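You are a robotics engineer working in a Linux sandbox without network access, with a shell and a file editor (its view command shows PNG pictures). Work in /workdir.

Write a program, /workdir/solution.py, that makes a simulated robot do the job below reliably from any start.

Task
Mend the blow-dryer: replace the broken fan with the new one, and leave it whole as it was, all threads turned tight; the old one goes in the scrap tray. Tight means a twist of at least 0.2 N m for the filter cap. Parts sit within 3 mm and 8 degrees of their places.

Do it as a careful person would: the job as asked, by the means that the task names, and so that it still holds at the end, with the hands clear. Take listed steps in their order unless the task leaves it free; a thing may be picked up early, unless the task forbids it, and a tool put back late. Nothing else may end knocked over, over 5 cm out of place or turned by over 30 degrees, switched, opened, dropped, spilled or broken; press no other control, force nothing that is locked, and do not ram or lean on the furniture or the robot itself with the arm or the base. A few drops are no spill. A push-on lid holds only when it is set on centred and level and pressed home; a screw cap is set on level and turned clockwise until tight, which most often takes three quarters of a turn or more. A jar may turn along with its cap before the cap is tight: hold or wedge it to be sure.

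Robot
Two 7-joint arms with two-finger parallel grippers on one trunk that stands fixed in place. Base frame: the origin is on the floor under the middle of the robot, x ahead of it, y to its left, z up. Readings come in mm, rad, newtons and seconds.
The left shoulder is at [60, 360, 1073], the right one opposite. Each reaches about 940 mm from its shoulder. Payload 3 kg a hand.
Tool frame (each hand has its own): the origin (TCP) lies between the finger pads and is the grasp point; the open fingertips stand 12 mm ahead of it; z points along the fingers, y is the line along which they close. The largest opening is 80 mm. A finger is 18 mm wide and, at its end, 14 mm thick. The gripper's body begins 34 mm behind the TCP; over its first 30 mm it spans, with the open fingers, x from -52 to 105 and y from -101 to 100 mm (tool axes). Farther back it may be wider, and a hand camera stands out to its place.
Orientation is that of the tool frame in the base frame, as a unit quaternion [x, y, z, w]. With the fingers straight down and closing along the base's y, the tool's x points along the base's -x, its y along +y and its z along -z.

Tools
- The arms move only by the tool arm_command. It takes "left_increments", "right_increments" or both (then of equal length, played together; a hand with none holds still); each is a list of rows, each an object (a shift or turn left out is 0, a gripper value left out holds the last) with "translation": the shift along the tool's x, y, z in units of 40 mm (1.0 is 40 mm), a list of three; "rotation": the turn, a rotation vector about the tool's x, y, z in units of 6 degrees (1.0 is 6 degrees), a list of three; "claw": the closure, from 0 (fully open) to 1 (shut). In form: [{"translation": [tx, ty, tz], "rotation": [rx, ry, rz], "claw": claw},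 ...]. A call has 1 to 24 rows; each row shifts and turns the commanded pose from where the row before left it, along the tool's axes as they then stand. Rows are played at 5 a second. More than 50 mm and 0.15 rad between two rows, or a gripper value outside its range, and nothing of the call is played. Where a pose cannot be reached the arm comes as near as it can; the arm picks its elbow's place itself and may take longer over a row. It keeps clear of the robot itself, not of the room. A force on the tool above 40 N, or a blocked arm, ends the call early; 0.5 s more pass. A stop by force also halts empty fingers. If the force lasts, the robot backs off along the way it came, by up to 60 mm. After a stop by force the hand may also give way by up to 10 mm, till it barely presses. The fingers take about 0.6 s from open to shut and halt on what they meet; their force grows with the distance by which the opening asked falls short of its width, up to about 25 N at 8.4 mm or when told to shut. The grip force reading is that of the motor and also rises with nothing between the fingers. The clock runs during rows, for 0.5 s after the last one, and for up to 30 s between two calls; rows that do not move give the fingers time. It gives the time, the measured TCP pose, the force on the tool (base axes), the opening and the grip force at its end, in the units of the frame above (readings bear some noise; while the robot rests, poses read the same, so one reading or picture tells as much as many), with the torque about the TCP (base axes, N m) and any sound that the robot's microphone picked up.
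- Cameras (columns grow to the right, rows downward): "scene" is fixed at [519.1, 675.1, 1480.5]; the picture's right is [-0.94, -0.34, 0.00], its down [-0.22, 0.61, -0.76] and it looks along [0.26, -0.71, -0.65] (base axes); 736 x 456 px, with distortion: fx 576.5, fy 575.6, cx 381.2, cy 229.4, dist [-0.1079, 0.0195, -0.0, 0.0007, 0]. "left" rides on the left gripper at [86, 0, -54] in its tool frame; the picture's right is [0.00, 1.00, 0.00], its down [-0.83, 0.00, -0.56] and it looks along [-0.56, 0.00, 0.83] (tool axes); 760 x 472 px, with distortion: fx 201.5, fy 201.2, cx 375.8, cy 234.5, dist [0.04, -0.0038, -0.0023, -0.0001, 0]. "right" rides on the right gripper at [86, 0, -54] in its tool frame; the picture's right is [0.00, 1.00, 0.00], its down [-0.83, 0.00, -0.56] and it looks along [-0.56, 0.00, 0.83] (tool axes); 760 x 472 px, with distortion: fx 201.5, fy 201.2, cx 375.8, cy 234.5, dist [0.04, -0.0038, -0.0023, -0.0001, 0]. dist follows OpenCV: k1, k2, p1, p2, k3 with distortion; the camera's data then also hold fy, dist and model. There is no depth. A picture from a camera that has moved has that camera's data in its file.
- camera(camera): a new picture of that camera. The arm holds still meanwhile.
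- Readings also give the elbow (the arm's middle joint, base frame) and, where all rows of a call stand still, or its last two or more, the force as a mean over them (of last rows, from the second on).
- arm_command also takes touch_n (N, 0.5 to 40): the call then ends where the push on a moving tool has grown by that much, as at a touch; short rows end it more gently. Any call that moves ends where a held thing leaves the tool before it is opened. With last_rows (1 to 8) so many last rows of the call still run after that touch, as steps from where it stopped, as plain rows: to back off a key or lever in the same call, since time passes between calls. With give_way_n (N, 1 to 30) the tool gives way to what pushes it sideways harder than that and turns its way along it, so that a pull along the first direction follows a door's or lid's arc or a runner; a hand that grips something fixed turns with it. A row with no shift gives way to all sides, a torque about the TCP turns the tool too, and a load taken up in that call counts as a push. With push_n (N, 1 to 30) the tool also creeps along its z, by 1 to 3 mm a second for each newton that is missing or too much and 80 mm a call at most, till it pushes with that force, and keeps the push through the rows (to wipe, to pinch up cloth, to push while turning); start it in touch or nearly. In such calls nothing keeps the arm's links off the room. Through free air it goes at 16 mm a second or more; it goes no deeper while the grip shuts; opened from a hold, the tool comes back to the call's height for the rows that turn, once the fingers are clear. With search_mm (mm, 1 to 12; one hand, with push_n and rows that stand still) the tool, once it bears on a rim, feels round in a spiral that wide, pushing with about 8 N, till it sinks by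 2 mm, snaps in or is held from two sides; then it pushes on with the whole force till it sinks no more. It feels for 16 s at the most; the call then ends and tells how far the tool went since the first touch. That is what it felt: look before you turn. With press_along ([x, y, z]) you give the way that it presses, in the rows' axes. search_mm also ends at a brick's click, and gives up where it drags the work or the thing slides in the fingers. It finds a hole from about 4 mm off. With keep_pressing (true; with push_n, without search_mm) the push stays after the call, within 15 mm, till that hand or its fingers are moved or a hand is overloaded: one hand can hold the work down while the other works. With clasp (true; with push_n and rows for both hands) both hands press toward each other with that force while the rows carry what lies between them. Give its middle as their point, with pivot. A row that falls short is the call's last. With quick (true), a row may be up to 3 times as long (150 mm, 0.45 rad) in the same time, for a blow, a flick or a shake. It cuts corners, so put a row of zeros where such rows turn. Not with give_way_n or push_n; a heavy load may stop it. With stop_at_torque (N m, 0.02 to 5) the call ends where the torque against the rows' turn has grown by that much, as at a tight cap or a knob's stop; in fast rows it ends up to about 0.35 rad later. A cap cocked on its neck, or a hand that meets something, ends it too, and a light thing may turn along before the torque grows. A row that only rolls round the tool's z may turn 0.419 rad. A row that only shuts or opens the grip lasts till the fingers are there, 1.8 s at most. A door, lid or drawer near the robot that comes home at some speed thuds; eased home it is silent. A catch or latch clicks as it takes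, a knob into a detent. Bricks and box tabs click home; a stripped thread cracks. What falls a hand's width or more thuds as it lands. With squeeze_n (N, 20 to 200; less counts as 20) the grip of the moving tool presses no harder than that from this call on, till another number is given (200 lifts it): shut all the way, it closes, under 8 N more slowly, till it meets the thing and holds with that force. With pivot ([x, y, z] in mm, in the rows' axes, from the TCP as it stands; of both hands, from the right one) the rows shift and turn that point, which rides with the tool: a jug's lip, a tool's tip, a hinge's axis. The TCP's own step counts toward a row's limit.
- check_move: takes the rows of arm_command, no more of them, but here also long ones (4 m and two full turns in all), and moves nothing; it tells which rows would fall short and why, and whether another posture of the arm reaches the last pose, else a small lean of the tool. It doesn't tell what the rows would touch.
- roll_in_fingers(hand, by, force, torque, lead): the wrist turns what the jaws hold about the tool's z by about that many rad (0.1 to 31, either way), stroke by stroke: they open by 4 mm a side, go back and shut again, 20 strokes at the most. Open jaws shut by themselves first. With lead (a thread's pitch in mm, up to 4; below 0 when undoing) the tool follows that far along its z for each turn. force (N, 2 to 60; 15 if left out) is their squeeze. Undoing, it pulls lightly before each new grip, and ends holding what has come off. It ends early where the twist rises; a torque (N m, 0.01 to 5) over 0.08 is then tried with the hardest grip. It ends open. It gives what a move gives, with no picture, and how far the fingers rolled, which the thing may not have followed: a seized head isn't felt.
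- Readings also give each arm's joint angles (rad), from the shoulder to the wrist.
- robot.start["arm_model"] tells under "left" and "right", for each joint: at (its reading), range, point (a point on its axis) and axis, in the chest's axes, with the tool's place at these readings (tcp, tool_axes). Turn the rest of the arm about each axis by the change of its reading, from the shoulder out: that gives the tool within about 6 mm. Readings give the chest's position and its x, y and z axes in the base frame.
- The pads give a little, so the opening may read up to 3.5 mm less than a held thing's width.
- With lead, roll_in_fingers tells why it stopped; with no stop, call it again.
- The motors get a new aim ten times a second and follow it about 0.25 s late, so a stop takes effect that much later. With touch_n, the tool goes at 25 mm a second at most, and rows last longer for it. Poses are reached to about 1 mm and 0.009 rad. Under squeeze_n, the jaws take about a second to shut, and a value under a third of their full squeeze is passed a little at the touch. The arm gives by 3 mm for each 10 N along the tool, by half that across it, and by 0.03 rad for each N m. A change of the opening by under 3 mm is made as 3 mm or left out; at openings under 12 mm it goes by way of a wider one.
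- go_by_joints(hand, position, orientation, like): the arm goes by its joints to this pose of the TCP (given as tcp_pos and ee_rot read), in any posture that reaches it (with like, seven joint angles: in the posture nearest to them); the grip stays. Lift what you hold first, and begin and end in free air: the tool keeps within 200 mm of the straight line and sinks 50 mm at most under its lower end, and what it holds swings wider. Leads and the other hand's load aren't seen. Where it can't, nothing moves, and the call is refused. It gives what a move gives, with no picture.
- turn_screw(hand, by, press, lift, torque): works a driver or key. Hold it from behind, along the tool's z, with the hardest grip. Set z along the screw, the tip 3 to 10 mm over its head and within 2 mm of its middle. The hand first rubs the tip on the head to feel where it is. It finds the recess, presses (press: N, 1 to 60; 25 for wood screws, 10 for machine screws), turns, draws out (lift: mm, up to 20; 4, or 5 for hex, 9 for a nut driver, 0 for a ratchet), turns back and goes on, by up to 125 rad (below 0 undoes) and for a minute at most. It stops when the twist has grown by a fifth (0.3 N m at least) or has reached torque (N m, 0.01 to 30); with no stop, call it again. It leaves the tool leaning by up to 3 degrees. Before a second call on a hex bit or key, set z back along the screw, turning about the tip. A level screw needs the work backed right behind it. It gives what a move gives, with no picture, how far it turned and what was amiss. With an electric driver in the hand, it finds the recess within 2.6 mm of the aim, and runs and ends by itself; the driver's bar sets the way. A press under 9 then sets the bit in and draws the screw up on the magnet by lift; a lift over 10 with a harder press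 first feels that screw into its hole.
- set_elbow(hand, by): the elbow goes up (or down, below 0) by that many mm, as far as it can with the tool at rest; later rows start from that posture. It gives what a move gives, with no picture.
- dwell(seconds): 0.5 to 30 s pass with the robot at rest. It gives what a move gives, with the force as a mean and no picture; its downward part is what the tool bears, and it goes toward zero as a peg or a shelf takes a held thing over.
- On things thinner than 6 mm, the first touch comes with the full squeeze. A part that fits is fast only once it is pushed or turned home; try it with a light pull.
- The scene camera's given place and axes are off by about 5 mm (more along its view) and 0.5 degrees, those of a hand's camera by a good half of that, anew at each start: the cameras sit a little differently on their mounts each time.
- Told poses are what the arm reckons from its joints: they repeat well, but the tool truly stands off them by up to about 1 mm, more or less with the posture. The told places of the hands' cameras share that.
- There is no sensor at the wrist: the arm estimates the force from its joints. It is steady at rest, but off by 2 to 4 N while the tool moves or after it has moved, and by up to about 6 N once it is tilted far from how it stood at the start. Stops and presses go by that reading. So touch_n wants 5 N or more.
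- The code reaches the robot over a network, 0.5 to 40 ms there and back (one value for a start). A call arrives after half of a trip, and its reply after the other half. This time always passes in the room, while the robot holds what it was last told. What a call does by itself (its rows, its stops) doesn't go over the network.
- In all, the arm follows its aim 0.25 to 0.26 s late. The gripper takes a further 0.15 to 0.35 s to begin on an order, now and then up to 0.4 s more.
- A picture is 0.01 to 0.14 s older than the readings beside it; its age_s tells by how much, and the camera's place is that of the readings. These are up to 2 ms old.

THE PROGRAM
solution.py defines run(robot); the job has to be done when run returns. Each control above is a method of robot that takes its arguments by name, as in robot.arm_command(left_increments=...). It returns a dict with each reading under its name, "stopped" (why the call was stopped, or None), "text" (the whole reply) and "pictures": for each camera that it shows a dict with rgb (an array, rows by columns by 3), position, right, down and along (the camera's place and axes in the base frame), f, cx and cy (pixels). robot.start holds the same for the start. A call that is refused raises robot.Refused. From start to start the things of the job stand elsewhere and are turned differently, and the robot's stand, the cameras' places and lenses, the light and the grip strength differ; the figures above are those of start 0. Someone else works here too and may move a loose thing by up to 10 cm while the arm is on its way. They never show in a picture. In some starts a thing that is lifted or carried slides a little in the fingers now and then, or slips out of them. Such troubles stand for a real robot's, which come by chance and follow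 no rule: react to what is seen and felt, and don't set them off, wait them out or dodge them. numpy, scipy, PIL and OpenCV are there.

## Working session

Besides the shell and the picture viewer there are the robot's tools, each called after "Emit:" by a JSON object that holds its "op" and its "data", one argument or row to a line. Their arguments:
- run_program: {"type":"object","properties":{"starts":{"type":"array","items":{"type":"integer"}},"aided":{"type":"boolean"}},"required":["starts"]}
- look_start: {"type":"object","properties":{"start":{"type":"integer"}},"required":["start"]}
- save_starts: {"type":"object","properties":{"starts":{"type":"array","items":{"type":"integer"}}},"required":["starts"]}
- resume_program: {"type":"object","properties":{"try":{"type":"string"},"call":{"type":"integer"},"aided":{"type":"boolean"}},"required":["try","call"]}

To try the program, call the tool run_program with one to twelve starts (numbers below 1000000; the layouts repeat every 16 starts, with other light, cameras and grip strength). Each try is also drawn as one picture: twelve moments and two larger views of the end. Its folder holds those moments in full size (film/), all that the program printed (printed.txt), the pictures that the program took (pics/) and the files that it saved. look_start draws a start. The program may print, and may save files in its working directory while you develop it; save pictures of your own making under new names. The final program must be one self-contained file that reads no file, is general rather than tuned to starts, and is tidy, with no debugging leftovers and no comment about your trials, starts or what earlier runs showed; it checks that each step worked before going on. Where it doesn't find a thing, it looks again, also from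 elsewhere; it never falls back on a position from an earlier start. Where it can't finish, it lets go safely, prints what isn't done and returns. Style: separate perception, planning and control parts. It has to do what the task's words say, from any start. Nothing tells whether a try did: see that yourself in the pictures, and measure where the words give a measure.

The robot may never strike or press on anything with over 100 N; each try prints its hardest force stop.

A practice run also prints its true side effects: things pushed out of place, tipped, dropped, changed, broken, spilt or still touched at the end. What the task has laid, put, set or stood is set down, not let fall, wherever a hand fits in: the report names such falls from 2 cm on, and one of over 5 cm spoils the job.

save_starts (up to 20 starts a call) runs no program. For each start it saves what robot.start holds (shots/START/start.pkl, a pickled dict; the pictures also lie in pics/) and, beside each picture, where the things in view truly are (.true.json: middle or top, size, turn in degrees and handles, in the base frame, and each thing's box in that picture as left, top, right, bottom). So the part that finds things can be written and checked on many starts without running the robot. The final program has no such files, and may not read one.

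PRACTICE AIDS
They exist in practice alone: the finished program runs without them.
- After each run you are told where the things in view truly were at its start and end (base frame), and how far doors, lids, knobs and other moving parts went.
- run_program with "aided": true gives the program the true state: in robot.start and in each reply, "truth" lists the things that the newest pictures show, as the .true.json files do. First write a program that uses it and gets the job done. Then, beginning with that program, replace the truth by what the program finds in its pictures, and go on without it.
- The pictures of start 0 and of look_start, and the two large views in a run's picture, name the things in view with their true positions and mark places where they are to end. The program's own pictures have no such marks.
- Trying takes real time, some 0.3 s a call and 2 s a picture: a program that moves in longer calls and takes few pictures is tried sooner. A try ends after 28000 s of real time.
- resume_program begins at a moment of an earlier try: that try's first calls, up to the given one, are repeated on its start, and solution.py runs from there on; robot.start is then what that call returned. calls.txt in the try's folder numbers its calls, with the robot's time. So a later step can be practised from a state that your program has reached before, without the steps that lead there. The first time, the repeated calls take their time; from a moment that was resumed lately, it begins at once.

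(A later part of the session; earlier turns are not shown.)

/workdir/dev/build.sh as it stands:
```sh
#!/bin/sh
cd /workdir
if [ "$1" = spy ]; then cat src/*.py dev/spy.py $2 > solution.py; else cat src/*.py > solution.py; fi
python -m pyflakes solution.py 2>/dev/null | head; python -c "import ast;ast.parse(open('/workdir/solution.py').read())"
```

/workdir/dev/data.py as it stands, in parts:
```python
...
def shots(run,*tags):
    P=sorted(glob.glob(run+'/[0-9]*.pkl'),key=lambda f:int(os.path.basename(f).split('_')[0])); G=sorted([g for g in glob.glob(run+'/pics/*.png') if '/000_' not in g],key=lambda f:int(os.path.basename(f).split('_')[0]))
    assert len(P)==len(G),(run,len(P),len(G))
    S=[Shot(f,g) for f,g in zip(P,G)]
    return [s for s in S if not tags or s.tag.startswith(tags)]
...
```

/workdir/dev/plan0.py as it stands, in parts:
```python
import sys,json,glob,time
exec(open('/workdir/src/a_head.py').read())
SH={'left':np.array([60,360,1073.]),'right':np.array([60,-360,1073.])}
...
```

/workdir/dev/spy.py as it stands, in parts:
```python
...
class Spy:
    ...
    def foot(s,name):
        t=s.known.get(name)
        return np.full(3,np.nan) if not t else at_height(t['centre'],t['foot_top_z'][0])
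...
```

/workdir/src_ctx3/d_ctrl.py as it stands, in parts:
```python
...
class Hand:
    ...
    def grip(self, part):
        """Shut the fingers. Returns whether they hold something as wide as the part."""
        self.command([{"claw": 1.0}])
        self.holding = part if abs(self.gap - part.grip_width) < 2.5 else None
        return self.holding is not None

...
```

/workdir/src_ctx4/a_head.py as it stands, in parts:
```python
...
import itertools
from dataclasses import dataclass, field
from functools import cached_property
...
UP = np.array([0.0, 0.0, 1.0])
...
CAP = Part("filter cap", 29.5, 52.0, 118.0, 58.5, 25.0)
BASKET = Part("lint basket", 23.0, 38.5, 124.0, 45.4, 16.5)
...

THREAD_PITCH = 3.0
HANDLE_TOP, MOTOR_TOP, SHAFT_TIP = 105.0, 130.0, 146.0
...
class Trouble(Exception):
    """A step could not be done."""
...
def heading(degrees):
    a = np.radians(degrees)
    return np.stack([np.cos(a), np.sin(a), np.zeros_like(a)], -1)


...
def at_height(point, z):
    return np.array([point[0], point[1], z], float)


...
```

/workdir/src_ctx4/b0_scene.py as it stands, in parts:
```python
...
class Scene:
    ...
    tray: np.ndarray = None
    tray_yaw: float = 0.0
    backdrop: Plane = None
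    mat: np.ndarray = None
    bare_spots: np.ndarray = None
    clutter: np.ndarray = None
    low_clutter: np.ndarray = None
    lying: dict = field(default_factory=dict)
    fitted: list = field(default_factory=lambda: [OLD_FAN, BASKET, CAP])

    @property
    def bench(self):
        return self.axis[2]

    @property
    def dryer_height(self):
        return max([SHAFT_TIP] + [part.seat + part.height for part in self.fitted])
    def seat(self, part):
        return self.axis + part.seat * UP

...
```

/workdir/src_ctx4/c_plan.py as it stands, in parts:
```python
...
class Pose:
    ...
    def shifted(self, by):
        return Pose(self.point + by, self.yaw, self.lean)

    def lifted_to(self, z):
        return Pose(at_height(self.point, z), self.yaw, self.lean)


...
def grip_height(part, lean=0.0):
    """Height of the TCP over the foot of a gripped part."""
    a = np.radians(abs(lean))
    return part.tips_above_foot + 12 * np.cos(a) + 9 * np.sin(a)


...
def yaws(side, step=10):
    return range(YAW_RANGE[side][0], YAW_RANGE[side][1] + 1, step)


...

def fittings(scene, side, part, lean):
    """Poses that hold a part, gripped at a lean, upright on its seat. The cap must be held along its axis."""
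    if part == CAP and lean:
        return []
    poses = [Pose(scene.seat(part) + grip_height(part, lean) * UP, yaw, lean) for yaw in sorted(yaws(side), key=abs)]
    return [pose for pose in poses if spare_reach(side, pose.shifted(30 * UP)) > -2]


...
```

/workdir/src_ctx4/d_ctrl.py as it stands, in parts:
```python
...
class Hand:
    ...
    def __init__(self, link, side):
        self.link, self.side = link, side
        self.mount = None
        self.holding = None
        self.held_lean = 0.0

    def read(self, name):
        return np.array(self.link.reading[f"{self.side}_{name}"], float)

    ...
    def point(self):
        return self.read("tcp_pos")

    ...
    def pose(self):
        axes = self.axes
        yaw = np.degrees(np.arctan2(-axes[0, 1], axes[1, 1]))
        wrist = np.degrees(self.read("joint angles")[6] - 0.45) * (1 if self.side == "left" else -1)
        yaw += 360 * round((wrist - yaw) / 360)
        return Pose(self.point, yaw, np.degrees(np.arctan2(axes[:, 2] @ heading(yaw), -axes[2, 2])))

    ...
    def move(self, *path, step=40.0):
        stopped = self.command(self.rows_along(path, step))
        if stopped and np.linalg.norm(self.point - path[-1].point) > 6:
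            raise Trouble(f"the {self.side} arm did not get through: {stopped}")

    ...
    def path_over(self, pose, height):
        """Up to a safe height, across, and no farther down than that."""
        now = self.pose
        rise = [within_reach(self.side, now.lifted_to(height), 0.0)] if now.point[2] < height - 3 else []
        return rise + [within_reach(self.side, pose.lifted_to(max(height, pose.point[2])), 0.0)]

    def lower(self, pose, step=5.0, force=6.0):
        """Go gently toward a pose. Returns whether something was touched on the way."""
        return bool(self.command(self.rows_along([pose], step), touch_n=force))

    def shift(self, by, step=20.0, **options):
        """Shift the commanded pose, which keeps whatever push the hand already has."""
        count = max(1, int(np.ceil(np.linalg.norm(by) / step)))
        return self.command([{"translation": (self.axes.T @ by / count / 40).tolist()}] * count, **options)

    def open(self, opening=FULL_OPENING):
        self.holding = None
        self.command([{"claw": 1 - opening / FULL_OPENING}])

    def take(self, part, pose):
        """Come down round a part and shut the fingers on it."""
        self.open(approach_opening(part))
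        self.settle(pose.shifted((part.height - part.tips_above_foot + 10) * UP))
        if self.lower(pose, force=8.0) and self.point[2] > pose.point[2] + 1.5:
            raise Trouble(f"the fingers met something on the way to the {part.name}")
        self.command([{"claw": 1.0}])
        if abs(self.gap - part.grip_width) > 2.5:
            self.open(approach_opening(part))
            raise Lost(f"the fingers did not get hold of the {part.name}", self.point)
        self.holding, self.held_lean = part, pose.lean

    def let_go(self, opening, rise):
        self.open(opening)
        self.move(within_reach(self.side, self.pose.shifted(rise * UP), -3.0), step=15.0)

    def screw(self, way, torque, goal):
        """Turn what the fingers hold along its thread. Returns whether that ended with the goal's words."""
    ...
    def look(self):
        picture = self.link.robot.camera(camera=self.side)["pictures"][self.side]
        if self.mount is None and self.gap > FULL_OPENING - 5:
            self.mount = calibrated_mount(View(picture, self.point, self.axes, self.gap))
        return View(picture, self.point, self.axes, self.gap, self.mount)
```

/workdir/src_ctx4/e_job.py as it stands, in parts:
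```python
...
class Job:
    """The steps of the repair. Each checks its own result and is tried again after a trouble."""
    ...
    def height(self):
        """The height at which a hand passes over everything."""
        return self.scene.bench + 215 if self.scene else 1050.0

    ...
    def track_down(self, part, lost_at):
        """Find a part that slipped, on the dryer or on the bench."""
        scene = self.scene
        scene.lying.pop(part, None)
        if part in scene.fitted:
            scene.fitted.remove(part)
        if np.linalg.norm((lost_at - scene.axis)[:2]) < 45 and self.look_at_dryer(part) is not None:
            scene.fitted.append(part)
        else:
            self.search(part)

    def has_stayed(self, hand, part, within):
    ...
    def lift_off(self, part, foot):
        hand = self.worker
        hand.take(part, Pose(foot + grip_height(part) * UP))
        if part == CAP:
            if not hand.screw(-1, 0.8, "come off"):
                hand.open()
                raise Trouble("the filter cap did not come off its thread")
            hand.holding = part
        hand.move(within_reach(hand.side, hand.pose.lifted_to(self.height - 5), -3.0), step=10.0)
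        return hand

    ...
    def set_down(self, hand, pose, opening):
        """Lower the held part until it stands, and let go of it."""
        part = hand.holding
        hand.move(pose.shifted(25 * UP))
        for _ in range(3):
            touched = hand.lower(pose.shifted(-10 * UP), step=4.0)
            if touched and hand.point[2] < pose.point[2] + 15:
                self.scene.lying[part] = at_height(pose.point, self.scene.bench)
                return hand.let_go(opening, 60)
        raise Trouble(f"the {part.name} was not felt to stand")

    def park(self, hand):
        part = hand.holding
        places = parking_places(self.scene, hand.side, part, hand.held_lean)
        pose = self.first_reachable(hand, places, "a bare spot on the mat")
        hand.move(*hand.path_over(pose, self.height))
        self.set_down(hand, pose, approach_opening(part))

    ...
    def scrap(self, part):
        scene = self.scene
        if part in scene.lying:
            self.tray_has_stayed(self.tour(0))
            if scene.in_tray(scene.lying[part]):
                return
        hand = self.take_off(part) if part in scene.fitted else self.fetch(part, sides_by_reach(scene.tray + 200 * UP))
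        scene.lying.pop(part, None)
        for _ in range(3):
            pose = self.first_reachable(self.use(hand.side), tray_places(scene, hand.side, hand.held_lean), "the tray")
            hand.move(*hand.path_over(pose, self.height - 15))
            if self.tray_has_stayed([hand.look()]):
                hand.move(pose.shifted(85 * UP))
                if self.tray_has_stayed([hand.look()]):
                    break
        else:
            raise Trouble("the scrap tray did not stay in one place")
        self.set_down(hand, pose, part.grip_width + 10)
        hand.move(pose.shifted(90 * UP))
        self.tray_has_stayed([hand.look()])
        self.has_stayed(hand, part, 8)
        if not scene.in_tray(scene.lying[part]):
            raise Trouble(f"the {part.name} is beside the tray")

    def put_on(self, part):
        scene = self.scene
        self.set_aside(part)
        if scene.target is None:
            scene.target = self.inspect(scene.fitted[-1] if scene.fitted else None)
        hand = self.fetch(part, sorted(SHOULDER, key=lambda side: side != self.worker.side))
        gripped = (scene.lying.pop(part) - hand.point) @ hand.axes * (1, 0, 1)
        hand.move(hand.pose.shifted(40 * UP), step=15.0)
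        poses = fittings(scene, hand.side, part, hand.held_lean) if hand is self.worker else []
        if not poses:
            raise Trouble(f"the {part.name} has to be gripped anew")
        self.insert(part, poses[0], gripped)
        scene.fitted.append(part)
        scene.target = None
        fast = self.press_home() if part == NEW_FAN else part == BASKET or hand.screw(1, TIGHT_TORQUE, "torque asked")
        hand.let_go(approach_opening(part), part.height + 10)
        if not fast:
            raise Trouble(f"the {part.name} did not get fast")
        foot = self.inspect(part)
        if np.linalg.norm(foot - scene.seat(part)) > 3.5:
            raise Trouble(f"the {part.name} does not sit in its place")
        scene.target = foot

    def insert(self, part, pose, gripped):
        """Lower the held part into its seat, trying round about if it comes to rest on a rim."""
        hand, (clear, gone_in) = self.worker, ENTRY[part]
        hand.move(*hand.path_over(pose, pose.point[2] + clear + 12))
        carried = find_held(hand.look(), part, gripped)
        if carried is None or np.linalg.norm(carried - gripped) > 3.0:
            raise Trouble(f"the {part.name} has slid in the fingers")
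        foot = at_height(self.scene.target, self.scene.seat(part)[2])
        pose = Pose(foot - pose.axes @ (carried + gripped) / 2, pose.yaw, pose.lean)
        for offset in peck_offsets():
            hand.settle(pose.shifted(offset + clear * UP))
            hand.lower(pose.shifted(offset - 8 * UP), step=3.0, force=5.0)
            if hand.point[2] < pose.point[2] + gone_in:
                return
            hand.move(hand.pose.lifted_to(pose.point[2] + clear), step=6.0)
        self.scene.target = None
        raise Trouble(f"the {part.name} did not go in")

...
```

View /workdir/runs/023_start25/film.png

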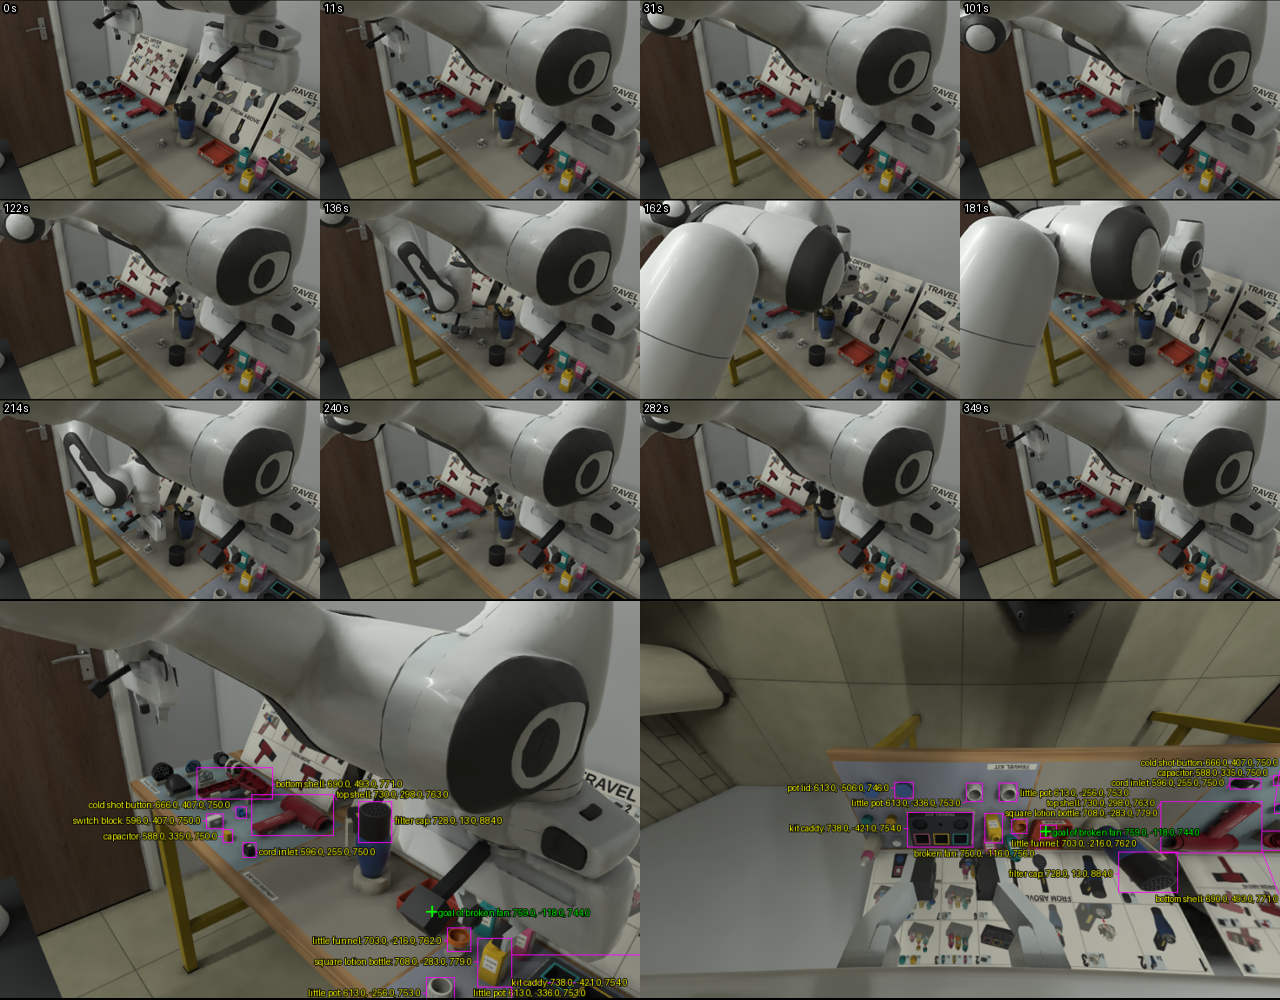

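```bash
cd /workdir; cat > dev/t_loose.py <<'EOF'

def run(robot):
    global SPY
    SPY=Spy(robot); job=SPY.job=Job(SPY); h=job.hands['right']
    h.take(CAP,Pose(np.array([778.5,-88.4,864.2+37])))
    for i in range(5):
        h.shift(4*UP); h.look()
        print(h.point,h.read('wrist_force'),SPY.foot('filter cap'),SPY.known.get('blow-dryer body',{}).get('centre'))
EOF
dev/build.sh spy dev/t_loose.py; sed -n 50,58p runs/022_start10/calls.txt | cut -c1-150
```

```text
50 113.3 s arm_command
51 114.0 s arm_command
52 114.0 s camera
53 115.0 s arm_command
54 115.7 s arm_command
55 117.8 s arm_command
56 119.4 s arm_command
57 131.7 s roll_in_fingers
58 132.8 s arm_command
```

Emit:
{"op": "resume_program", "data": {
  "try": "022_start10",
  "call": 51,
  "aided": true
}}

```text
start 10: the program ran to its end; ended at 123 s after 14 calls; force stops 0; side effects: sd cover is still touched; picture: runs/024_start10/film.png
truly, at the start (base frame, mm): new fan middle [687.0, -9.0, 752.0], turned -83.0 degrees; filter cap middle [778.0, -88.0, 884.0], turned -25.0 degrees; scrap tray top [808.0, -218.0, 744.0], turned -90.0 degrees; capacitor middle [638.0, 235.0, 750.0], turned -90.0 degrees; switch block middle [646.0, 307.0, 750.0], turned -90.0 degrees; cold shot button middle [716.0, 307.0, 750.0], turned -90.0 degrees; cord inlet middle [646.0, 155.0, 750.0], turned -90.0 degrees; top shell middle [780.0, 198.0, 763.0], turned -90.0 degrees; bottom shell middle [740.0, 393.0, 771.0], turned -90.0 degrees; mouth grille middle [732.0, 520.0, 761.0], turned 0.0 degrees; blow-dryer body middle [800.0, -42.0, 813.0], turned -25.0 degrees; travel dryer leaflet middle [985.0, 395.0, 873.0], turned -90.0 degrees; little pot middle [663.0, -356.0,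 753.0], turned -90.0 degrees; heater middle [828.0, 530.0, 760.0], turned -180.0 degrees
truly, at the end (base frame, mm): lint basket middle [778.0, -89.0, 883.0], turned -24.0 degrees; new fan middle [687.0, -9.0, 752.0], turned -83.0 degrees; filter cap middle [778.0, -88.0, 911.0], turned 22.0 degrees; scrap tray top [808.0, -218.0, 744.0], turned -90.0 degrees; blow-dryer body middle [799.0, -42.0, 813.0], turned -25.0 degrees; scrap tray middle [808.0, -218.0, 753.0], turned -90.0 degrees; dryer repair leaflet middle [992.0, -79.0, 873.0], turned -91.0 degrees; little funnel middle [753.0, -316.0, 762.0], turned -90.0 degrees; square shampoo bottle middle [838.0, -316.0, 779.0], turned -82.0 degrees; cord inlet middle [646.0, 155.0, 750.0], turned -90.0 degrees; square lotion bottle middle [758.0, -383.0, 779.0], turned -82.0 degrees; top shell middle [780.0, 198.0, 763.0], turned -90.0 degrees; square spray bottle middle [838.0, -383.0, 779.0], turned -82.0 degrees; little pot middle [663.0, -356.0, 753.0], turned -90.0 degrees; switch block middle [646.0, 307.0, 750.0], turned -90.0 degrees; capacitor middle [638.0, 235.0, 750.0], turned -90.0 degrees
[778.3 -87.9 906. ] [ 3.   0.  -0.1] [779. -88. 869.] [799.0, -42.0, 813.0]
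[778.5 -88.1 909.3] [ 0.3  2.4 -0.3] [779. -88. 872.] [799.0, -42.0, 813.0]
[778.4 -88.2 913. ] [ 1.4 -0.4  0.1] [779. -88. 876.] [799.0, -42.0, 813.0]
[778.1 -88.1 917. ] [ 1.  -0.7  0.4] [779. -88. 880.] [799.0, -42.0, 813.0]
[778.3 -88.1 921.6] [-0.2  1.3 -0.4] [778. -88. 885.] [799.0, -42.0, 813.0]
```

```bash
cd /workdir; python - <<'EOF'
import re
def sub(path,old,new,count=1):
    s=open(path).read(); assert s.count(old)>=1,(path,old); open(path,'w').write(s.replace(old,new) if count==0 else s.replace(old,new,count))
J='src/e_job.py'; C='src/d_ctrl.py'; P='src/c_plan.py'; S='src/b0_scene.py'
sub(J,'''        """The height at which a hand passes over everything."""
        return self.scene.bench + 215 if''','''        """The height at which a hand passes over everything, even with a part that has slid down in its fingers."""
        return self.scene.bench + 230 if''')
sub(J,'''        if part == CAP:
            if not hand.screw(-1''','''        if part == CAP and foot[2] < self.scene.seat(CAP)[2] + THREAD_LENGTH - 1:
            if not hand.screw(-1''')
sub(J,"hand.pose.lifted_to(self.height - 5), -3.0)","hand.pose.lifted_to(self.height), -3.0)")
sub('src/a_head.py',"THREAD_PITCH = 3.0","THREAD_PITCH, THREAD_LENGTH = 3.0, 6.0")
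sub(J,'''        part = hand.holding
        hand.move(pose.shifted(25 * UP))
        for _ in range(3):
            touched = hand.lower(pose.shifted(-10 * UP), step=4.0)
            if touched and hand.point[2] < pose.point[2] + 15:
                self.scene.lying[part] = at_height(pose.point, self.scene.bench)
                return hand.let_go(opening, 60)
        raise Trouble(f"the {part.name} was not felt to stand")
''','''        part = hand.holding
        hand.move(pose.shifted(32 * UP))
        hand.touch_down(pose)
        self.scene.lying[part] = at_height(pose.point, self.scene.bench)
        self.scene.turned[part] += pose.yaw - hand.grip.yaw
        hand.let_go(opening, 60)
''')
sub(C,'''    def shift(self, by''','''    def touch_down(self, pose):
        """Go down until the load bears. A touch above the pose counts only if it is felt there again."""
        for _ in range(4):
            before = self.point[2]
            touched = self.lower(pose.shifted(-10 * UP), step=4.0)
            if not touched or self.point[2] < pose.point[2] + 2 or self.point[2] > before - 3:
                return

    def shift(self, by''')
sub(C,"        self.held_lean = 0.0\n","        self.grip = None\n")
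sub(C,"self.holding, self.held_lean = part, pose.lean","self.holding, self.grip = part, pose")
sub(J,"hand.held_lean) if hand is self.worker","hand.grip) if hand is self.worker")
sub(J,"hand.held_lean","hand.grip.lean",0)
sub(J,"hand.path_over(pose, self.height - 15)","hand.path_over(pose, self.height - 30)")
sub(J,"pose.point[2] + clear + 12))","pose.point[2] + clear + 27))")
sub(S,"    fitted: list =","    turned: Counter = field(default_factory=Counter)\n    fitted: list =")
sub('src/a_head.py',"from dataclasses","from collections import Counter\nfrom dataclasses")
sub(P,'''def fittings(scene, side, part, lean):
    """Poses that hold a part, gripped at a lean, upright on its seat. The cap must be held along its axis."""
    if part == CAP and lean:
        return []
    poses = [Pose(scene.seat(part) + grip_height(part, lean) * UP, yaw, lean) for yaw in sorted(yaws(side), key=abs)]
''','''def fittings(scene, side, part, grip):
    """Poses that hold a part upright on its seat: the cap along its axis, the basket best turned as it was."""
    if part == CAP and grip.lean:
        return []
    wanted = grip.yaw - scene.turned[part] if part == BASKET else 0
    poses = [Pose(scene.seat(part) + grip_height(part, grip.lean) * UP, yaw, grip.lean)
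             for yaw in sorted(yaws(side, 5), key=lambda yaw: -heading(yaw - wanted)[0])]
''')
sub(J,'''        scene.fitted.append(part)
        scene.target = None
        fast''','''        scene.fitted.append(part)
        scene.turned[part] += poses[0].yaw - hand.grip.yaw
        scene.target = None
        fast''')
EOF
python - <<'EOF'
import sys; sys.path.insert(0,'/workdir/dev')
from data import *
for s in shots('/workdir/runs/022_start11'):
    if s.call==222: print(s.T['filter cap'])
for s in shots('/workdir/runs/022_start14')[-12:]:
    if 'new fan' in s.T: print(s.T['new fan']); break
EOF
dev/build.sh spy
```

```text
{'name': 'filter cap', 'centre': [727.0, 61.0, 943.0], 'size': [59.0, 59.0, 52.0], 'yaw': -92.0, 'tilt': 180, 'foot_top_z': [917.0, 970.0]}
{'name': 'new fan', 'centre': [779.0, 13.0, 883.0], 'size': [39.0, 39.0, 24.0], 'yaw': -71.0, 'tilt': 0, 'foot_top_z': [871.0, 895.0]}
```

Emit:
{"op": "run_program", "data": {
  "starts": [23,26,27,28,29,30,31,32,33,34,35,36],
  "aided": true
}}

```text
start 23: the program ran to its end; ended at 351 s after 204 calls; force stops 0; side effects: none; picture: runs/025_start23/film.png
truly, at the start (base frame, mm): lint basket middle [728.0, 12.0, 883.0], turned -25.0 degrees; new fan middle [739.0, 185.0, 752.0], turned -92.0 degrees; filter cap middle [728.0, 12.0, 884.0], turned -25.0 degrees; scrap tray top [758.0, -118.0, 744.0], turned -90.0 degrees; square lotion bottle middle [708.0, -283.0, 779.0], turned -82.0 degrees; little funnel middle [703.0, -216.0, 762.0], turned -90.0 degrees; capacitor middle [588.0, 335.0, 750.0], turned -90.0 degrees; cord inlet middle [596.0, 255.0, 750.0], turned -90.0 degrees; little pot middle [613.0, -256.0, 753.0], turned -90.0 degrees; switch block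 middle [596.0, 407.0, 750.0], turned -90.0 degrees; square shampoo bottle middle [788.0, -216.0, 779.0], turned -82.0 degrees; square spray bottle middle [788.0, -283.0, 779.0], turned -82.0 degrees; little pot middle [613.0, -336.0, 753.0], turned -90.0 degrees; cold shot button middle [666.0, 406.0, 750.0], turned -90.0 degrees; top shell middle [730.0, 298.0, 763.0], turned -90.0 degrees; scrap tray middle [758.0, -118.0, 753.0], turned -90.0 degrees
truly, at the end (base frame, mm): lint basket middle [729.0, 12.0, 883.0], turned -23.0 degrees; filter cap middle [729.0, 12.0, 884.0], turned -25.0 degrees; broken fan middle [756.0, -121.0, 756.0], turned -126.0 degrees; scrap tray top [759.0, -118.0, 744.0], turned -90.0 degrees; capacitor middle [588.0, 335.0, 750.0], turned -90.0 degrees; little pot middle [613.0, -336.0, 753.0], turned -90.0 degrees; cord inlet middle [596.0, 255.0, 750.0], turned -90.0 degrees; little pot middle [613.0, -256.0, 753.0], turned -90.0 degrees; pot lid middle [613.0, -506.0, 746.0], turned -90.0 degrees; cold shot button middle [666.0, 406.0, 750.0], turned -90.0 degrees; square lotion bottle middle [708.0, -283.0, 779.0], turned -82.0 degrees; bottom shell middle [690.0, 493.0, 771.0], turned -90.0 degrees; kit caddy middle [738.0, -421.0, 754.0], turned -90.0 degrees; little funnel middle [703.0, -216.0, 762.0], turned -90.0 degrees; top shell middle [730.0, 298.0, 763.0], turned -90.0 degrees; bottle cap middle [708.0, -556.0, 748.0], turned -90.0 degrees
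The blow-dryer is mended.

start 26: the program ran to its end; ended at 359 s after 202 calls; force stops 0; side effects: none; picture: runs/025_start26/film.png
truly, at the start (base frame, mm): new fan middle [687.0, -10.0, 752.0], turned -83.0 degrees; filter cap middle [778.0, -88.0, 884.0], turned -25.0 degrees; scrap tray top [808.0, -218.0, 744.0], turned -90.0 degrees; little pot middle [663.0, -356.0, 753.0], turned -90.0 degrees; little funnel middle [753.0, -316.0, 762.0], turned -90.0 degrees; square lotion bottle middle [758.0, -383.0, 779.0], turned -82.0 degrees; cord inlet middle [646.0, 155.0, 750.0], turned -90.0 degrees; little pot middle [663.0, -436.0, 753.0], turned -90.0 degrees; capacitor middle [638.0, 235.0, 750.0], turned -90.0 degrees; blow-dryer body middle [800.0, -42.0, 813.0], turned -25.0 degrees; square shampoo bottle middle [838.0, -316.0, 779.0], turned -82.0 degrees; scrap tray middle [808.0, -218.0, 753.0], turned -90.0 degrees; top shell middle [780.0, 198.0, 763.0], turned -90.0 degrees; switch block middle [646.0, 306.0, 750.0], turned -90.0 degrees; square spray bottle middle [838.0, -383.0, 779.0], turned -82.0 degrees
truly, at the end (base frame, mm): new fan middle [779.0, -88.0, 883.0], turned -88.0 degrees; filter cap middle [779.0, -88.0, 884.0], turned 154.0 degrees; broken fan middle [803.0, -217.0, 756.0], turned -105.0 degrees; scrap tray top [809.0, -218.0, 744.0], turned -90.0 degrees; switch block middle [646.0, 306.0, 750.0], turned -90.0 degrees; little pot middle [663.0, -356.0, 753.0], turned -90.0 degrees; little pot middle [663.0, -436.0, 753.0], turned -90.0 degrees; capacitor middle [638.0, 235.0, 750.0], turned -90.0 degrees; cold shot button middle [716.0, 306.0, 750.0], turned -90.0 degrees; square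 lotion bottle middle [758.0, -383.0, 779.0], turned -82.0 degrees; little funnel middle [753.0, -316.0, 762.0], turned -90.0 degrees; bottom shell middle [740.0, 393.0, 771.0], turned -90.0 degrees; mouth grille middle [732.0, 520.0, 761.0], turned 0.0 degrees; cord inlet middle [646.0, 155.0, 750.0], turned -90.0 degrees; pot lid middle [663.0, -606.0, 746.0], turned -90.0 degrees; intake screen middle [732.0, 600.0, 764.0], turned 0.0 degrees
The blow-dryer is mended.

start 27: the program ran to its end; ended at 345 s after 191 calls; force stops 0; side effects: none; picture: runs/025_start27/film.png
truly, at the start (base frame, mm): lint basket middle [728.0, 62.0, 883.0], turned -25.0 degrees; new fan middle [670.0, 233.0, 752.0], turned -92.0 degrees; filter cap middle [728.0, 62.0, 884.0], turned -25.0 degrees; scrap tray top [614.0, 75.0, 744.0], turned -7.0 degrees; capacitor middle [588.0, 385.0, 750.0], turned -90.0 degrees; cord inlet middle [596.0, 305.0, 750.0], turned -90.0 degrees; switch block middle [596.0, 457.0, 750.0], turned -90.0 degrees; cold shot button middle [666.0, 457.0, 750.0], turned -90.0 degrees; top shell middle [730.0, 348.0, 763.0], turned -90.0 degrees; little funnel middle [703.0, -166.0, 762.0], turned -90.0 degrees; blow-dryer body middle [750.0, 108.0, 813.0], turned -25.0 degrees; bottom shell middle [690.0, 543.0, 771.0], turned -90.0 degrees; square lotion bottle middle [708.0, -233.0, 779.0], turned -82.0 degrees; little pot middle [613.0, -206.0, 753.0], turned -90.0 degrees; square shampoo bottle middle [788.0, -166.0, 779.0], turned -82.0 degrees; square spray bottle middle [788.0, -233.0, 779.0], turned -82.0 degrees
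truly, at the end (base frame, mm): lint basket middle [729.0, 63.0, 883.0], turned -21.0 degrees; filter cap middle [729.0, 63.0, 884.0], turned -27.0 degrees; broken fan middle [611.0, 73.0, 756.0], turned -85.0 degrees; scrap tray top [615.0, 75.0, 744.0], turned -7.0 degrees; capacitor middle [588.0, 385.0, 750.0], turned -90.0 degrees; cord inlet middle [596.0, 305.0, 750.0], turned -90.0 degrees; pot lid middle [613.0, -456.0, 746.0], turned -90.0 degrees; little pot middle [613.0, -286.0, 753.0], turned -90.0 degrees; cold shot button middle [666.0, 457.0, 750.0], turned -90.0 degrees; little pot middle [613.0, -206.0, 753.0], turned -90.0 degrees; square lotion bottle middle [708.0, -233.0, 779.0], turned -82.0 degrees; kit caddy middle [738.0, -371.0, 754.0], turned -90.0 degrees; top shell middle [730.0, 348.0, 763.0], turned -90.0 degrees; bottle cap middle [708.0, -506.0, 748.0], turned -90.0 degrees; bottom shell middle [690.0, 543.0, 771.0], turned -90.0 degrees; little funnel middle [703.0, -166.0, 762.0], turned -90.0 degrees
The blow-dryer is mended.

start 28: the program ran to its end; ended at 370 s after 225 calls; force stops 0; side effects: none; picture: runs/025_start28/film.png
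truly, at the start (base frame, mm): new fan middle [631.0, 63.0, 752.0], turned -57.0 degrees; filter cap middle [778.0, 62.0, 884.0], turned -25.0 degrees; scrap tray top [808.0, -68.0, 744.0], turned -90.0 degrees; cord inlet middle [646.0, 305.0, 750.0], turned -90.0 degrees; capacitor middle [638.0, 385.0, 750.0], turned -90.0 degrees; switch block middle [646.0, 456.0, 750.0], turned -90.0 degrees; little pot middle [663.0, -206.0, 753.0], turned -90.0 degrees; little pot middle [663.0, -286.0, 753.0], turned -90.0 degrees; cold shot button middle [716.0, 456.0, 750.0], turned -90.0 degrees; top shell middle [780.0, 348.0, 763.0], turned -90.0 degrees; blow-dryer body middle [800.0, 108.0, 813.0], turned -25.0 degrees; square lotion bottle middle [758.0, -233.0, 779.0], turned -82.0 degrees; little funnel middle [753.0, -166.0, 762.0], turned -90.0 degrees; bottom shell middle [740.0, 543.0, 771.0], turned -90.0 degrees
truly, at the end (base frame, mm): lint basket middle [778.0, 62.0, 883.0], turned -24.0 degrees; filter cap middle [778.0, 62.0, 884.0], turned -27.0 degrees; broken fan middle [808.0, -69.0, 756.0], turned -115.0 degrees; scrap tray top [809.0, -68.0, 744.0], turned -90.0 degrees; capacitor middle [638.0, 385.0, 750.0], turned -90.0 degrees; cord inlet middle [646.0, 305.0, 750.0], turned -90.0 degrees; switch block middle [646.0, 456.0, 750.0], turned -90.0 degrees; pot lid middle [663.0, -456.0, 746.0], turned -90.0 degrees; little pot middle [663.0, -286.0, 753.0], turned -90.0 degrees; cold shot button middle [716.0, 456.0, 750.0], turned -90.0 degrees; little pot middle [663.0, -206.0, 753.0], turned -90.0 degrees; square lotion bottle middle [758.0, -233.0, 779.0], turned -82.0 degrees; kit caddy middle [788.0, -371.0, 754.0], turned -90.0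 degrees; bottle cap middle [758.0, -506.0, 748.0], turned -90.0 degrees; bottom shell middle [740.0, 543.0, 771.0], turned -90.0 degrees; top shell middle [780.0, 348.0, 763.0], turned -90.0 degrees
The blow-dryer is mended.

start 29: the program ran to its end; ended at 363 s after 200 calls; force stops 0; side effects: none; picture: runs/025_start29/film.png
truly, at the start (base frame, mm): lint basket middle [778.0, 112.0, 883.0], turned -25.0 degrees; new fan middle [707.0, 249.0, 752.0], turned -74.0 degrees; filter cap middle [778.0, 112.0, 884.0], turned -25.0 degrees; scrap tray top [808.0, -18.0, 744.0], turned -90.0 degrees; little funnel middle [753.0, -116.0, 762.0], turned -90.0 degrees; square lotion bottle middle [758.0, -183.0, 779.0], turned -82.0 degrees; little pot middle [663.0, -156.0, 753.0], turned -90.0 degrees; square shampoo bottle middle [838.0, -116.0, 779.0], turned -82.0 degrees; little pot middle [663.0, -236.0, 753.0], turned -90.0 degrees; cord inlet middle [646.0, 355.0, 750.0], turned -90.0 degrees; square spray bottle middle [838.0, -183.0, 779.0], turned -82.0 degrees; capacitor middle [638.0, 435.0, 750.0], turned -90.0 degrees; blow-dryer body middle [800.0, 158.0, 813.0], turned -25.0 degrees; scrap tray middle [808.0, -18.0, 753.0], turned -90.0 degrees; switch block middle [646.0, 507.0, 750.0], turned -90.0 degrees; kit caddy middle [788.0, -321.0, 754.0], turned -90.0 degrees
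truly, at the end (base frame, mm): lint basket middle [778.0, 113.0, 883.0], turned -25.0 degrees; filter cap middle [778.0, 113.0, 884.0], turned -26.0 degrees; broken fan middle [794.0, -34.0, 756.0], turned -75.0 degrees; scrap tray top [809.0, -18.0, 744.0], turned -90.0 degrees; capacitor middle [638.0, 435.0, 750.0], turned -90.0 degrees; cord inlet middle [646.0, 355.0, 750.0], turned -90.0 degrees; pot lid middle [663.0, -406.0, 746.0], turned -90.0 degrees; switch block middle [646.0, 507.0, 750.0], turned -90.0 degrees; little pot middle [663.0, -236.0, 753.0], turned -90.0 degrees; cold shot button middle [716.0, 507.0, 750.0], turned -90.0 degrees; bottle cap middle [758.0, -456.0, 748.0], turned -90.0 degrees; little pot middle [663.0, -156.0, 753.0], turned -90.0 degrees; kit caddy middle [788.0, -321.0, 754.0], turned -90.0 degrees; top shell middle [780.0, 398.0, 763.0], turned -90.0 degrees; square lotion bottle middle [758.0, -183.0, 779.0], turned -82.0 degrees
The blow-dryer is mended.

start 30: the program ran to its end; ended at 354 s after 206 calls; force stops 0; side effects: none; picture: runs/025_start30/film.png
truly, at the start (base frame, mm): new fan middle [689.0, 123.0, 752.0], turned -81.0 degrees; filter cap middle [778.0, 12.0, 884.0], turned -25.0 degrees; scrap tray top [808.0, -118.0, 744.0], turned -90.0 degrees; square lotion bottle middle [758.0, -283.0, 779.0], turned -82.0 degrees; little pot middle [663.0, -256.0, 753.0], turned -90.0 degrees; little pot middle [663.0, -336.0, 753.0], turned -90.0 degrees; little funnel middle [753.0, -216.0, 762.0], turned -90.0 degrees; cord inlet middle [646.0, 255.0, 750.0], turned -90.0 degrees; capacitor middle [638.0, 335.0, 750.0], turned -90.0 degrees; square spray bottle middle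 [838.0, -283.0, 779.0], turned -82.0 degrees; square shampoo bottle middle [838.0, -216.0, 779.0], turned -82.0 degrees
truly, at the end (base frame, mm): lint basket middle [778.0, 13.0, 883.0], turned -23.0 degrees; filter cap middle [778.0, 13.0, 884.0], turned -28.0 degrees; broken fan middle [809.0, -118.0, 756.0], turned -115.0 degrees; scrap tray top [809.0, -118.0, 744.0], turned -90.0 degrees; capacitor middle [638.0, 335.0, 750.0], turned -90.0 degrees; switch block middle [646.0, 407.0, 750.0], turned -90.0 degrees; little pot middle [663.0, -336.0, 753.0], turned -90.0 degrees; cord inlet middle [646.0, 255.0, 750.0], turned -90.0 degrees; little pot middle [663.0, -256.0, 753.0], turned -90.0 degrees; pot lid middle [663.0, -506.0, 746.0], turned -90.0 degrees; cold shot button middle [716.0, 407.0, 750.0], turned -90.0 degrees; square lotion bottle middle [758.0, -283.0, 779.0], turned -82.0 degrees; bottom shell middle [740.0, 493.0, 771.0], turned -90.0 degrees; little funnel middle [753.0, -216.0, 762.0], turned -90.0 degrees; kit caddy middle [788.0, -421.0, 754.0], turned -90.0 degrees; top shell middle [780.0, 298.0, 763.0], turned -90.0 degrees
The blow-dryer is mended.

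start 31: the program ran to its end; ended at 354 s after 203 calls; force stops 0; side effects: none; picture: runs/025_start31/film.png
truly, at the start (base frame, mm): new fan middle [574.0, 157.0, 752.0], turned -127.0 degrees; filter cap middle [728.0, 112.0, 884.0], turned -25.0 degrees; scrap tray top [758.0, -18.0, 744.0], turned -90.0 degrees; cord inlet middle [596.0, 355.0, 750.0], turned -90.0 degrees; little pot middle [613.0, -156.0, 753.0], turned -90.0 degrees; little funnel middle [703.0, -116.0, 762.0], turned -90.0 degrees; little pot middle [613.0, -236.0, 753.0], turned -90.0 degrees; square lotion bottle middle [708.0, -183.0, 779.0], turned -82.0 degrees; capacitor middle [588.0, 435.0, 750.0], turned -90.0 degrees; blow-dryer body middle [750.0, 158.0, 813.0], turned -25.0 degrees; square shampoo bottle middle [788.0, -116.0, 779.0], turned -82.0 degrees; switch block middle [596.0, 507.0, 750.0], turned -90.0 degrees; square spray bottle middle [788.0, -183.0, 779.0], turned -82.0 degrees; top shell middle [730.0, 398.0, 763.0], turned -90.0 degrees; scrap tray middle [758.0, -18.0, 753.0], turned -90.0 degrees; cold shot button middle [666.0, 506.0, 750.0], turned -90.0 degrees
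truly, at the end (base frame, mm): lint basket middle [728.0, 111.0, 883.0], turned -24.0 degrees; filter cap middle [728.0, 111.0, 884.0], turned -26.0 degrees; broken fan middle [760.0, -21.0, 756.0], turned -115.0 degrees; scrap tray top [759.0, -18.0, 744.0], turned -90.0 degrees; cord inlet middle [596.0, 355.0, 750.0], turned -90.0 degrees; capacitor middle [588.0, 435.0, 750.0], turned -90.0 degrees; pot lid middle [613.0, -406.0, 746.0], turned -90.0 degrees; switch block middle [596.0, 507.0, 750.0], turned -90.0 degrees; little pot middle [613.0, -236.0, 753.0], turned -90.0 degrees; cold shot button middle [666.0, 506.0, 750.0], turned -90.0 degrees; bottle cap middle [708.0, -456.0, 748.0], turned -90.0 degrees; kit caddy middle [738.0, -321.0, 754.0], turned -90.0 degrees; little pot middle [613.0, -156.0, 753.0], turned -90.0 degrees; top shell middle [730.0, 398.0, 763.0], turned -90.0 degrees; square lotion bottle middle [708.0, -183.0, 779.0], turned -82.0 degrees; bottom shell middle [690.0, 593.0, 771.0], turned -90.0 degrees
The blow-dryer is mended.

start 32: the program ran to its end; ended at 352 s after 194 calls; force stops 0; side effects: none; picture: runs/025_start32/film.png
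truly, at the start (base frame, mm): lint basket middle [778.0, 112.0, 883.0], turned -25.0 degrees; new fan middle [661.0, 149.0, 752.0], turned -91.0 degrees; filter cap middle [778.0, 112.0, 884.0], turned -25.0 degrees; scrap tray top [808.0, -18.0, 744.0], turned -90.0 degrees; cord inlet middle [646.0, 355.0, 750.0], turned -90.0 degrees; little pot middle [663.0, -236.0, 753.0], turned -90.0 degrees; little pot middle [663.0, -156.0, 753.0], turned -90.0 degrees; capacitor middle [638.0, 435.0, 750.0], turned -90.0 degrees; square lotion bottle middle [758.0, -183.0, 779.0], turned -82.0 degrees; little funnel middle [753.0, -116.0, 762.0], turned -90.0 degrees; switch block middle [646.0, 506.0, 750.0], turned -90.0 degrees; pot lid middle [663.0, -406.0, 746.0], turned -90.0 degrees
truly, at the end (base frame, mm): lint basket middle [779.0, 112.0, 883.0], turned -24.0 degrees; filter cap middle [779.0, 112.0, 884.0], turned -25.0 degrees; broken fan middle [792.0, -19.0, 756.0], turned -116.0 degrees; scrap tray top [810.0, -18.0, 744.0], turned -90.0 degrees; capacitor middle [638.0, 435.0, 750.0], turned -90.0 degrees; cord inlet middle [646.0, 355.0, 750.0], turned -90.0 degrees; pot lid middle [663.0, -406.0, 746.0], turned -90.0 degrees; little pot middle [663.0, -236.0, 753.0], turned -90.0 degrees; cold shot button middle [716.0, 506.0, 750.0], turned -90.0 degrees; bottle cap middle [758.0, -456.0, 748.0], turned -90.0 degrees; little pot middle [663.0, -156.0, 753.0], turned -90.0 degrees; kit caddy middle [788.0, -321.0, 754.0], turned -90.0 degrees; top shell middle [780.0, 398.0, 763.0], turned -90.0 degrees; square lotion bottle middle [758.0, -183.0, 779.0], turned -82.0 degrees
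The blow-dryer is mended.

start 33: the program ran to its end; ended at 387 s after 229 calls; force stops 0; side effects: none; picture: runs/025_start33/film.png
truly, at the start (base frame, mm): lint basket middle [728.0, 12.0, 883.0], turned -25.0 degrees; new fan middle [709.0, 174.0, 752.0], turned -117.0 degrees; filter cap middle [728.0, 12.0, 884.0], turned -25.0 degrees; scrap tray top [758.0, -118.0, 744.0], turned -90.0 degrees; little pot middle [613.0, -256.0, 753.0], turned -90.0 degrees; little funnel middle [703.0, -216.0, 762.0], turned -90.0 degrees; square lotion bottle middle [708.0, -283.0, 779.0], turned -82.0 degrees; little pot middle [613.0, -336.0, 753.0], turned -90.0 degrees; blow-dryer body middle [750.0, 58.0, 813.0], turned -25.0 degrees; scrap tray middle [758.0, -118.0, 753.0], turned -90.0 degrees; square shampoo bottle middle [788.0, -216.0, 779.0], turned -82.0 degrees; cord inlet middle [596.0, 255.0, 750.0], turned -90.0 degrees; square spray bottle middle [788.0, -283.0, 779.0], turned -82.0 degrees; capacitor middle [588.0, 335.0, 750.0], turned -90.0 degrees
truly, at the end (base frame, mm): lint basket middle [728.0, 13.0, 883.0], turned -24.0 degrees; filter cap middle [728.0, 13.0, 884.0], turned -28.0 degrees; broken fan middle [754.0, -118.0, 756.0], turned -114.0 degrees; scrap tray top [759.0, -118.0, 744.0], turned -90.0 degrees; capacitor middle [588.0, 335.0, 750.0], turned -90.0 degrees; switch block middle [596.0, 407.0, 750.0], turned -90.0 degrees; little pot middle [613.0, -336.0, 753.0], turned -90.0 degrees; cord inlet middle [596.0, 255.0, 750.0], turned -90.0 degrees; little pot middle [613.0, -256.0, 753.0], turned -90.0 degrees; pot lid middle [613.0, -506.0, 746.0], turned -90.0 degrees; cold shot button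 middle [666.0, 407.0, 750.0], turned -90.0 degrees; square lotion bottle middle [708.0, -283.0, 779.0], turned -82.0 degrees; bottom shell middle [690.0, 493.0, 771.0], turned -90.0 degrees; kit caddy middle [738.0, -421.0, 754.0], turned -90.0 degrees; little funnel middle [703.0, -216.0, 762.0], turned -90.0 degrees; top shell middle [730.0, 298.0, 763.0], turned -90.0 degrees
Trying again because the fingers did not get hold of the filter cap.
The blow-dryer is mended.

start 34: the program ran to its end; ended at 379 s after 224 calls; force stops 0; side effects: none; picture: runs/025_start34/film.png
truly, at the start (base frame, mm): new fan middle [791.0, 227.0, 752.0], turned -83.0 degrees; filter cap middle [728.0, 62.0, 884.0], turned -25.0 degrees; scrap tray top [758.0, -68.0, 744.0], turned -90.0 degrees; cord inlet middle [596.0, 305.0, 750.0], turned -90.0 degrees; square lotion bottle middle [708.0, -233.0, 779.0], turned -82.0 degrees; capacitor middle [588.0, 385.0, 750.0], turned -90.0 degrees; little funnel middle [703.0, -166.0, 762.0], turned -90.0 degrees; square spray bottle middle [788.0, -233.0, 779.0], turned -82.0 degrees; square shampoo bottle middle [788.0, -166.0, 779.0], turned -82.0 degrees; little pot middle [613.0, -206.0, 753.0], turned -90.0 degrees; switch block middle [596.0, 457.0, 750.0], turned -90.0 degrees; little pot middle [613.0, -286.0, 753.0], turned -90.0 degrees; cold shot button middle [666.0, 456.0, 750.0], turned -90.0 degrees; kit caddy middle [738.0, -371.0, 754.0], turned -90.0 degrees; top shell middle [730.0, 348.0, 763.0], turned -90.0 degrees; scrap tray middle [758.0, -68.0, 753.0], turned -90.0 degrees
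truly, at the end (base frame, mm): lint basket middle [728.0, 63.0, 883.0], turned -25.0 degrees; filter cap middle [728.0, 63.0, 884.0], turned 46.0 degrees; broken fan middle [756.0, -69.0, 756.0], turned -106.0 degrees; scrap tray top [761.0, -69.0, 744.0], turned -90.0 degrees; capacitor middle [588.0, 385.0, 750.0], turned -90.0 degrees; cord inlet middle [596.0, 305.0, 750.0], turned -90.0 degrees; pot lid middle [613.0, -456.0, 746.0], turned -90.0 degrees; little pot middle [613.0, -286.0, 753.0], turned -90.0 degrees; cold shot button middle [666.0, 456.0, 750.0], turned -90.0 degrees; little pot middle [613.0, -206.0, 753.0], turned -90.0 degrees; square lotion bottle middle [708.0, -233.0, 779.0], turned -82.0 degrees; kit caddy middle [738.0, -371.0, 754.0], turned -90.0 degrees; bottle cap middle [708.0, -506.0, 748.0], turned -90.0 degrees; top shell middle [730.0, 348.0, 763.0], turned -90.0 degrees; bottom shell middle [690.0, 543.0, 771.0], turned -90.0 degrees; little funnel middle [703.0, -166.0, 762.0], turned -90.0 degrees
Trying again because the filter cap slipped out of the fingers.
The blow-dryer is mended.

start 35: the program ran to its end; ended at 356 s after 207 calls; force stops 0; side effects: none; picture: runs/025_start35/film.png
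truly, at the start (base frame, mm): new fan middle [680.0, 129.0, 752.0], turned -111.0 degrees; filter cap middle [778.0, 12.0, 884.0], turned -25.0 degrees; scrap tray top [808.0, -118.0, 744.0], turned -90.0 degrees; cord inlet middle [646.0, 255.0, 750.0], turned -90.0 degrees; capacitor middle [638.0, 335.0, 750.0], turned -90.0 degrees; switch block middle [646.0, 407.0, 750.0], turned -90.0 degrees; top shell middle [780.0, 298.0, 763.0], turned -90.0 degrees; cold shot button middle [716.0, 407.0, 750.0], turned -90.0 degrees; little pot middle [663.0, -256.0, 753.0], turned -90.0 degrees; blow-dryer body middle [800.0, 58.0, 813.0], turned -25.0 degrees; little pot middle [663.0, -336.0, 753.0], turned -90.0 degrees; bottom shell middle [740.0, 493.0, 771.0], turned -90.0 degrees; little funnel middle [753.0, -216.0, 762.0], turned -90.0 degrees; square lotion bottle middle [758.0, -283.0, 779.0], turned -82.0 degrees
truly, at the end (base frame, mm): lint basket middle [779.0, 12.0, 883.0], turned -23.0 degrees; filter cap middle [779.0, 12.0, 884.0], turned -26.0 degrees; broken fan middle [804.0, -117.0, 756.0], turned -115.0 degrees; scrap tray top [808.0, -118.0, 744.0], turned -90.0 degrees; capacitor middle [638.0, 335.0, 750.0], turned -90.0 degrees; switch block middle [646.0, 407.0, 750.0], turned -90.0 degrees; little pot middle [663.0, -336.0, 753.0], turned -90.0 degrees; cord inlet middle [646.0, 255.0, 750.0], turned -90.0 degrees; little pot middle [663.0, -256.0, 753.0], turned -90.0 degrees; pot lid middle [663.0, -506.0, 746.0], turned -90.0 degrees; cold shot button middle [716.0, 407.0, 750.0], turned -90.0 degrees; square lotion bottle middle [758.0, -283.0, 779.0], turned -82.0 degrees; bottom shell middle [740.0, 493.0, 771.0], turned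 -90.0 degrees; little funnel middle [753.0, -216.0, 762.0], turned -90.0 degrees; kit caddy middle [788.0, -421.0, 754.0], turned -90.0 degrees; top shell middle [780.0, 298.0, 763.0], turned -90.0 degrees
The blow-dryer is mended.

start 36: the program ran to its end; ended at 349 s after 196 calls; force stops 0; side effects: none; picture: runs/025_start36/film.png
truly, at the start (base frame, mm): new fan middle [594.0, 69.0, 752.0], turned -91.0 degrees; filter cap middle [728.0, -38.0, 884.0], turned -25.0 degrees; scrap tray top [758.0, -168.0, 744.0], turned -90.0 degrees; capacitor middle [588.0, 285.0, 750.0], turned -90.0 degrees; cord inlet middle [596.0, 205.0, 750.0], turned -90.0 degrees; switch block middle [596.0, 357.0, 750.0], turned -90.0 degrees; cold shot button middle [666.0, 357.0, 750.0], turned -90.0 degrees; little pot middle [613.0, -306.0, 753.0], turned -90.0 degrees; top shell middle [730.0, 248.0, 763.0], turned -90.0 degrees; bottom shell middle [690.0, 443.0, 771.0], turned -90.0 degrees; little pot middle [613.0, -386.0, 753.0], turned -90.0 degrees; little funnel middle [703.0, -266.0, 762.0], turned -90.0 degrees; square lotion bottle middle [708.0, -333.0, 779.0], turned -82.0 degrees; blow-dryer body middle [750.0, 8.0, 813.0], turned -25.0 degrees
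truly, at the end (base frame, mm): new fan middle [728.0, -38.0, 883.0], turned -81.0 degrees; filter cap middle [728.0, -38.0, 884.0], turned 152.0 degrees; broken fan middle [753.0, -167.0, 756.0], turned -114.0 degrees; scrap tray top [761.0, -168.0, 744.0], turned -90.0 degrees; switch block middle [596.0, 357.0, 750.0], turned -90.0 degrees; little pot middle [613.0, -386.0, 753.0], turned -90.0 degrees; capacitor middle [588.0, 285.0, 750.0], turned -90.0 degrees; little pot middle [613.0, -306.0, 753.0], turned -90.0 degrees; cold shot button middle [666.0, 357.0, 750.0], turned -90.0 degrees; square lotion bottle middle [708.0, -333.0, 779.0], turned -82.0 degrees; cord inlet middle [596.0, 205.0, 750.0], turned -90.0 degrees; bottom shell middle [690.0, 443.0, 771.0], turned -90.0 degrees; pot lid middle [613.0, -556.0, 746.0], turned -90.0 degrees; little funnel middle [703.0, -266.0, 762.0], turned -90.0 degrees; mouth grille middle [682.0, 570.0, 761.0], turned 0.0 degrees; kit caddy middle [738.0, -471.0, 754.0], turned -90.0 degrees
The blow-dryer is mended.
```

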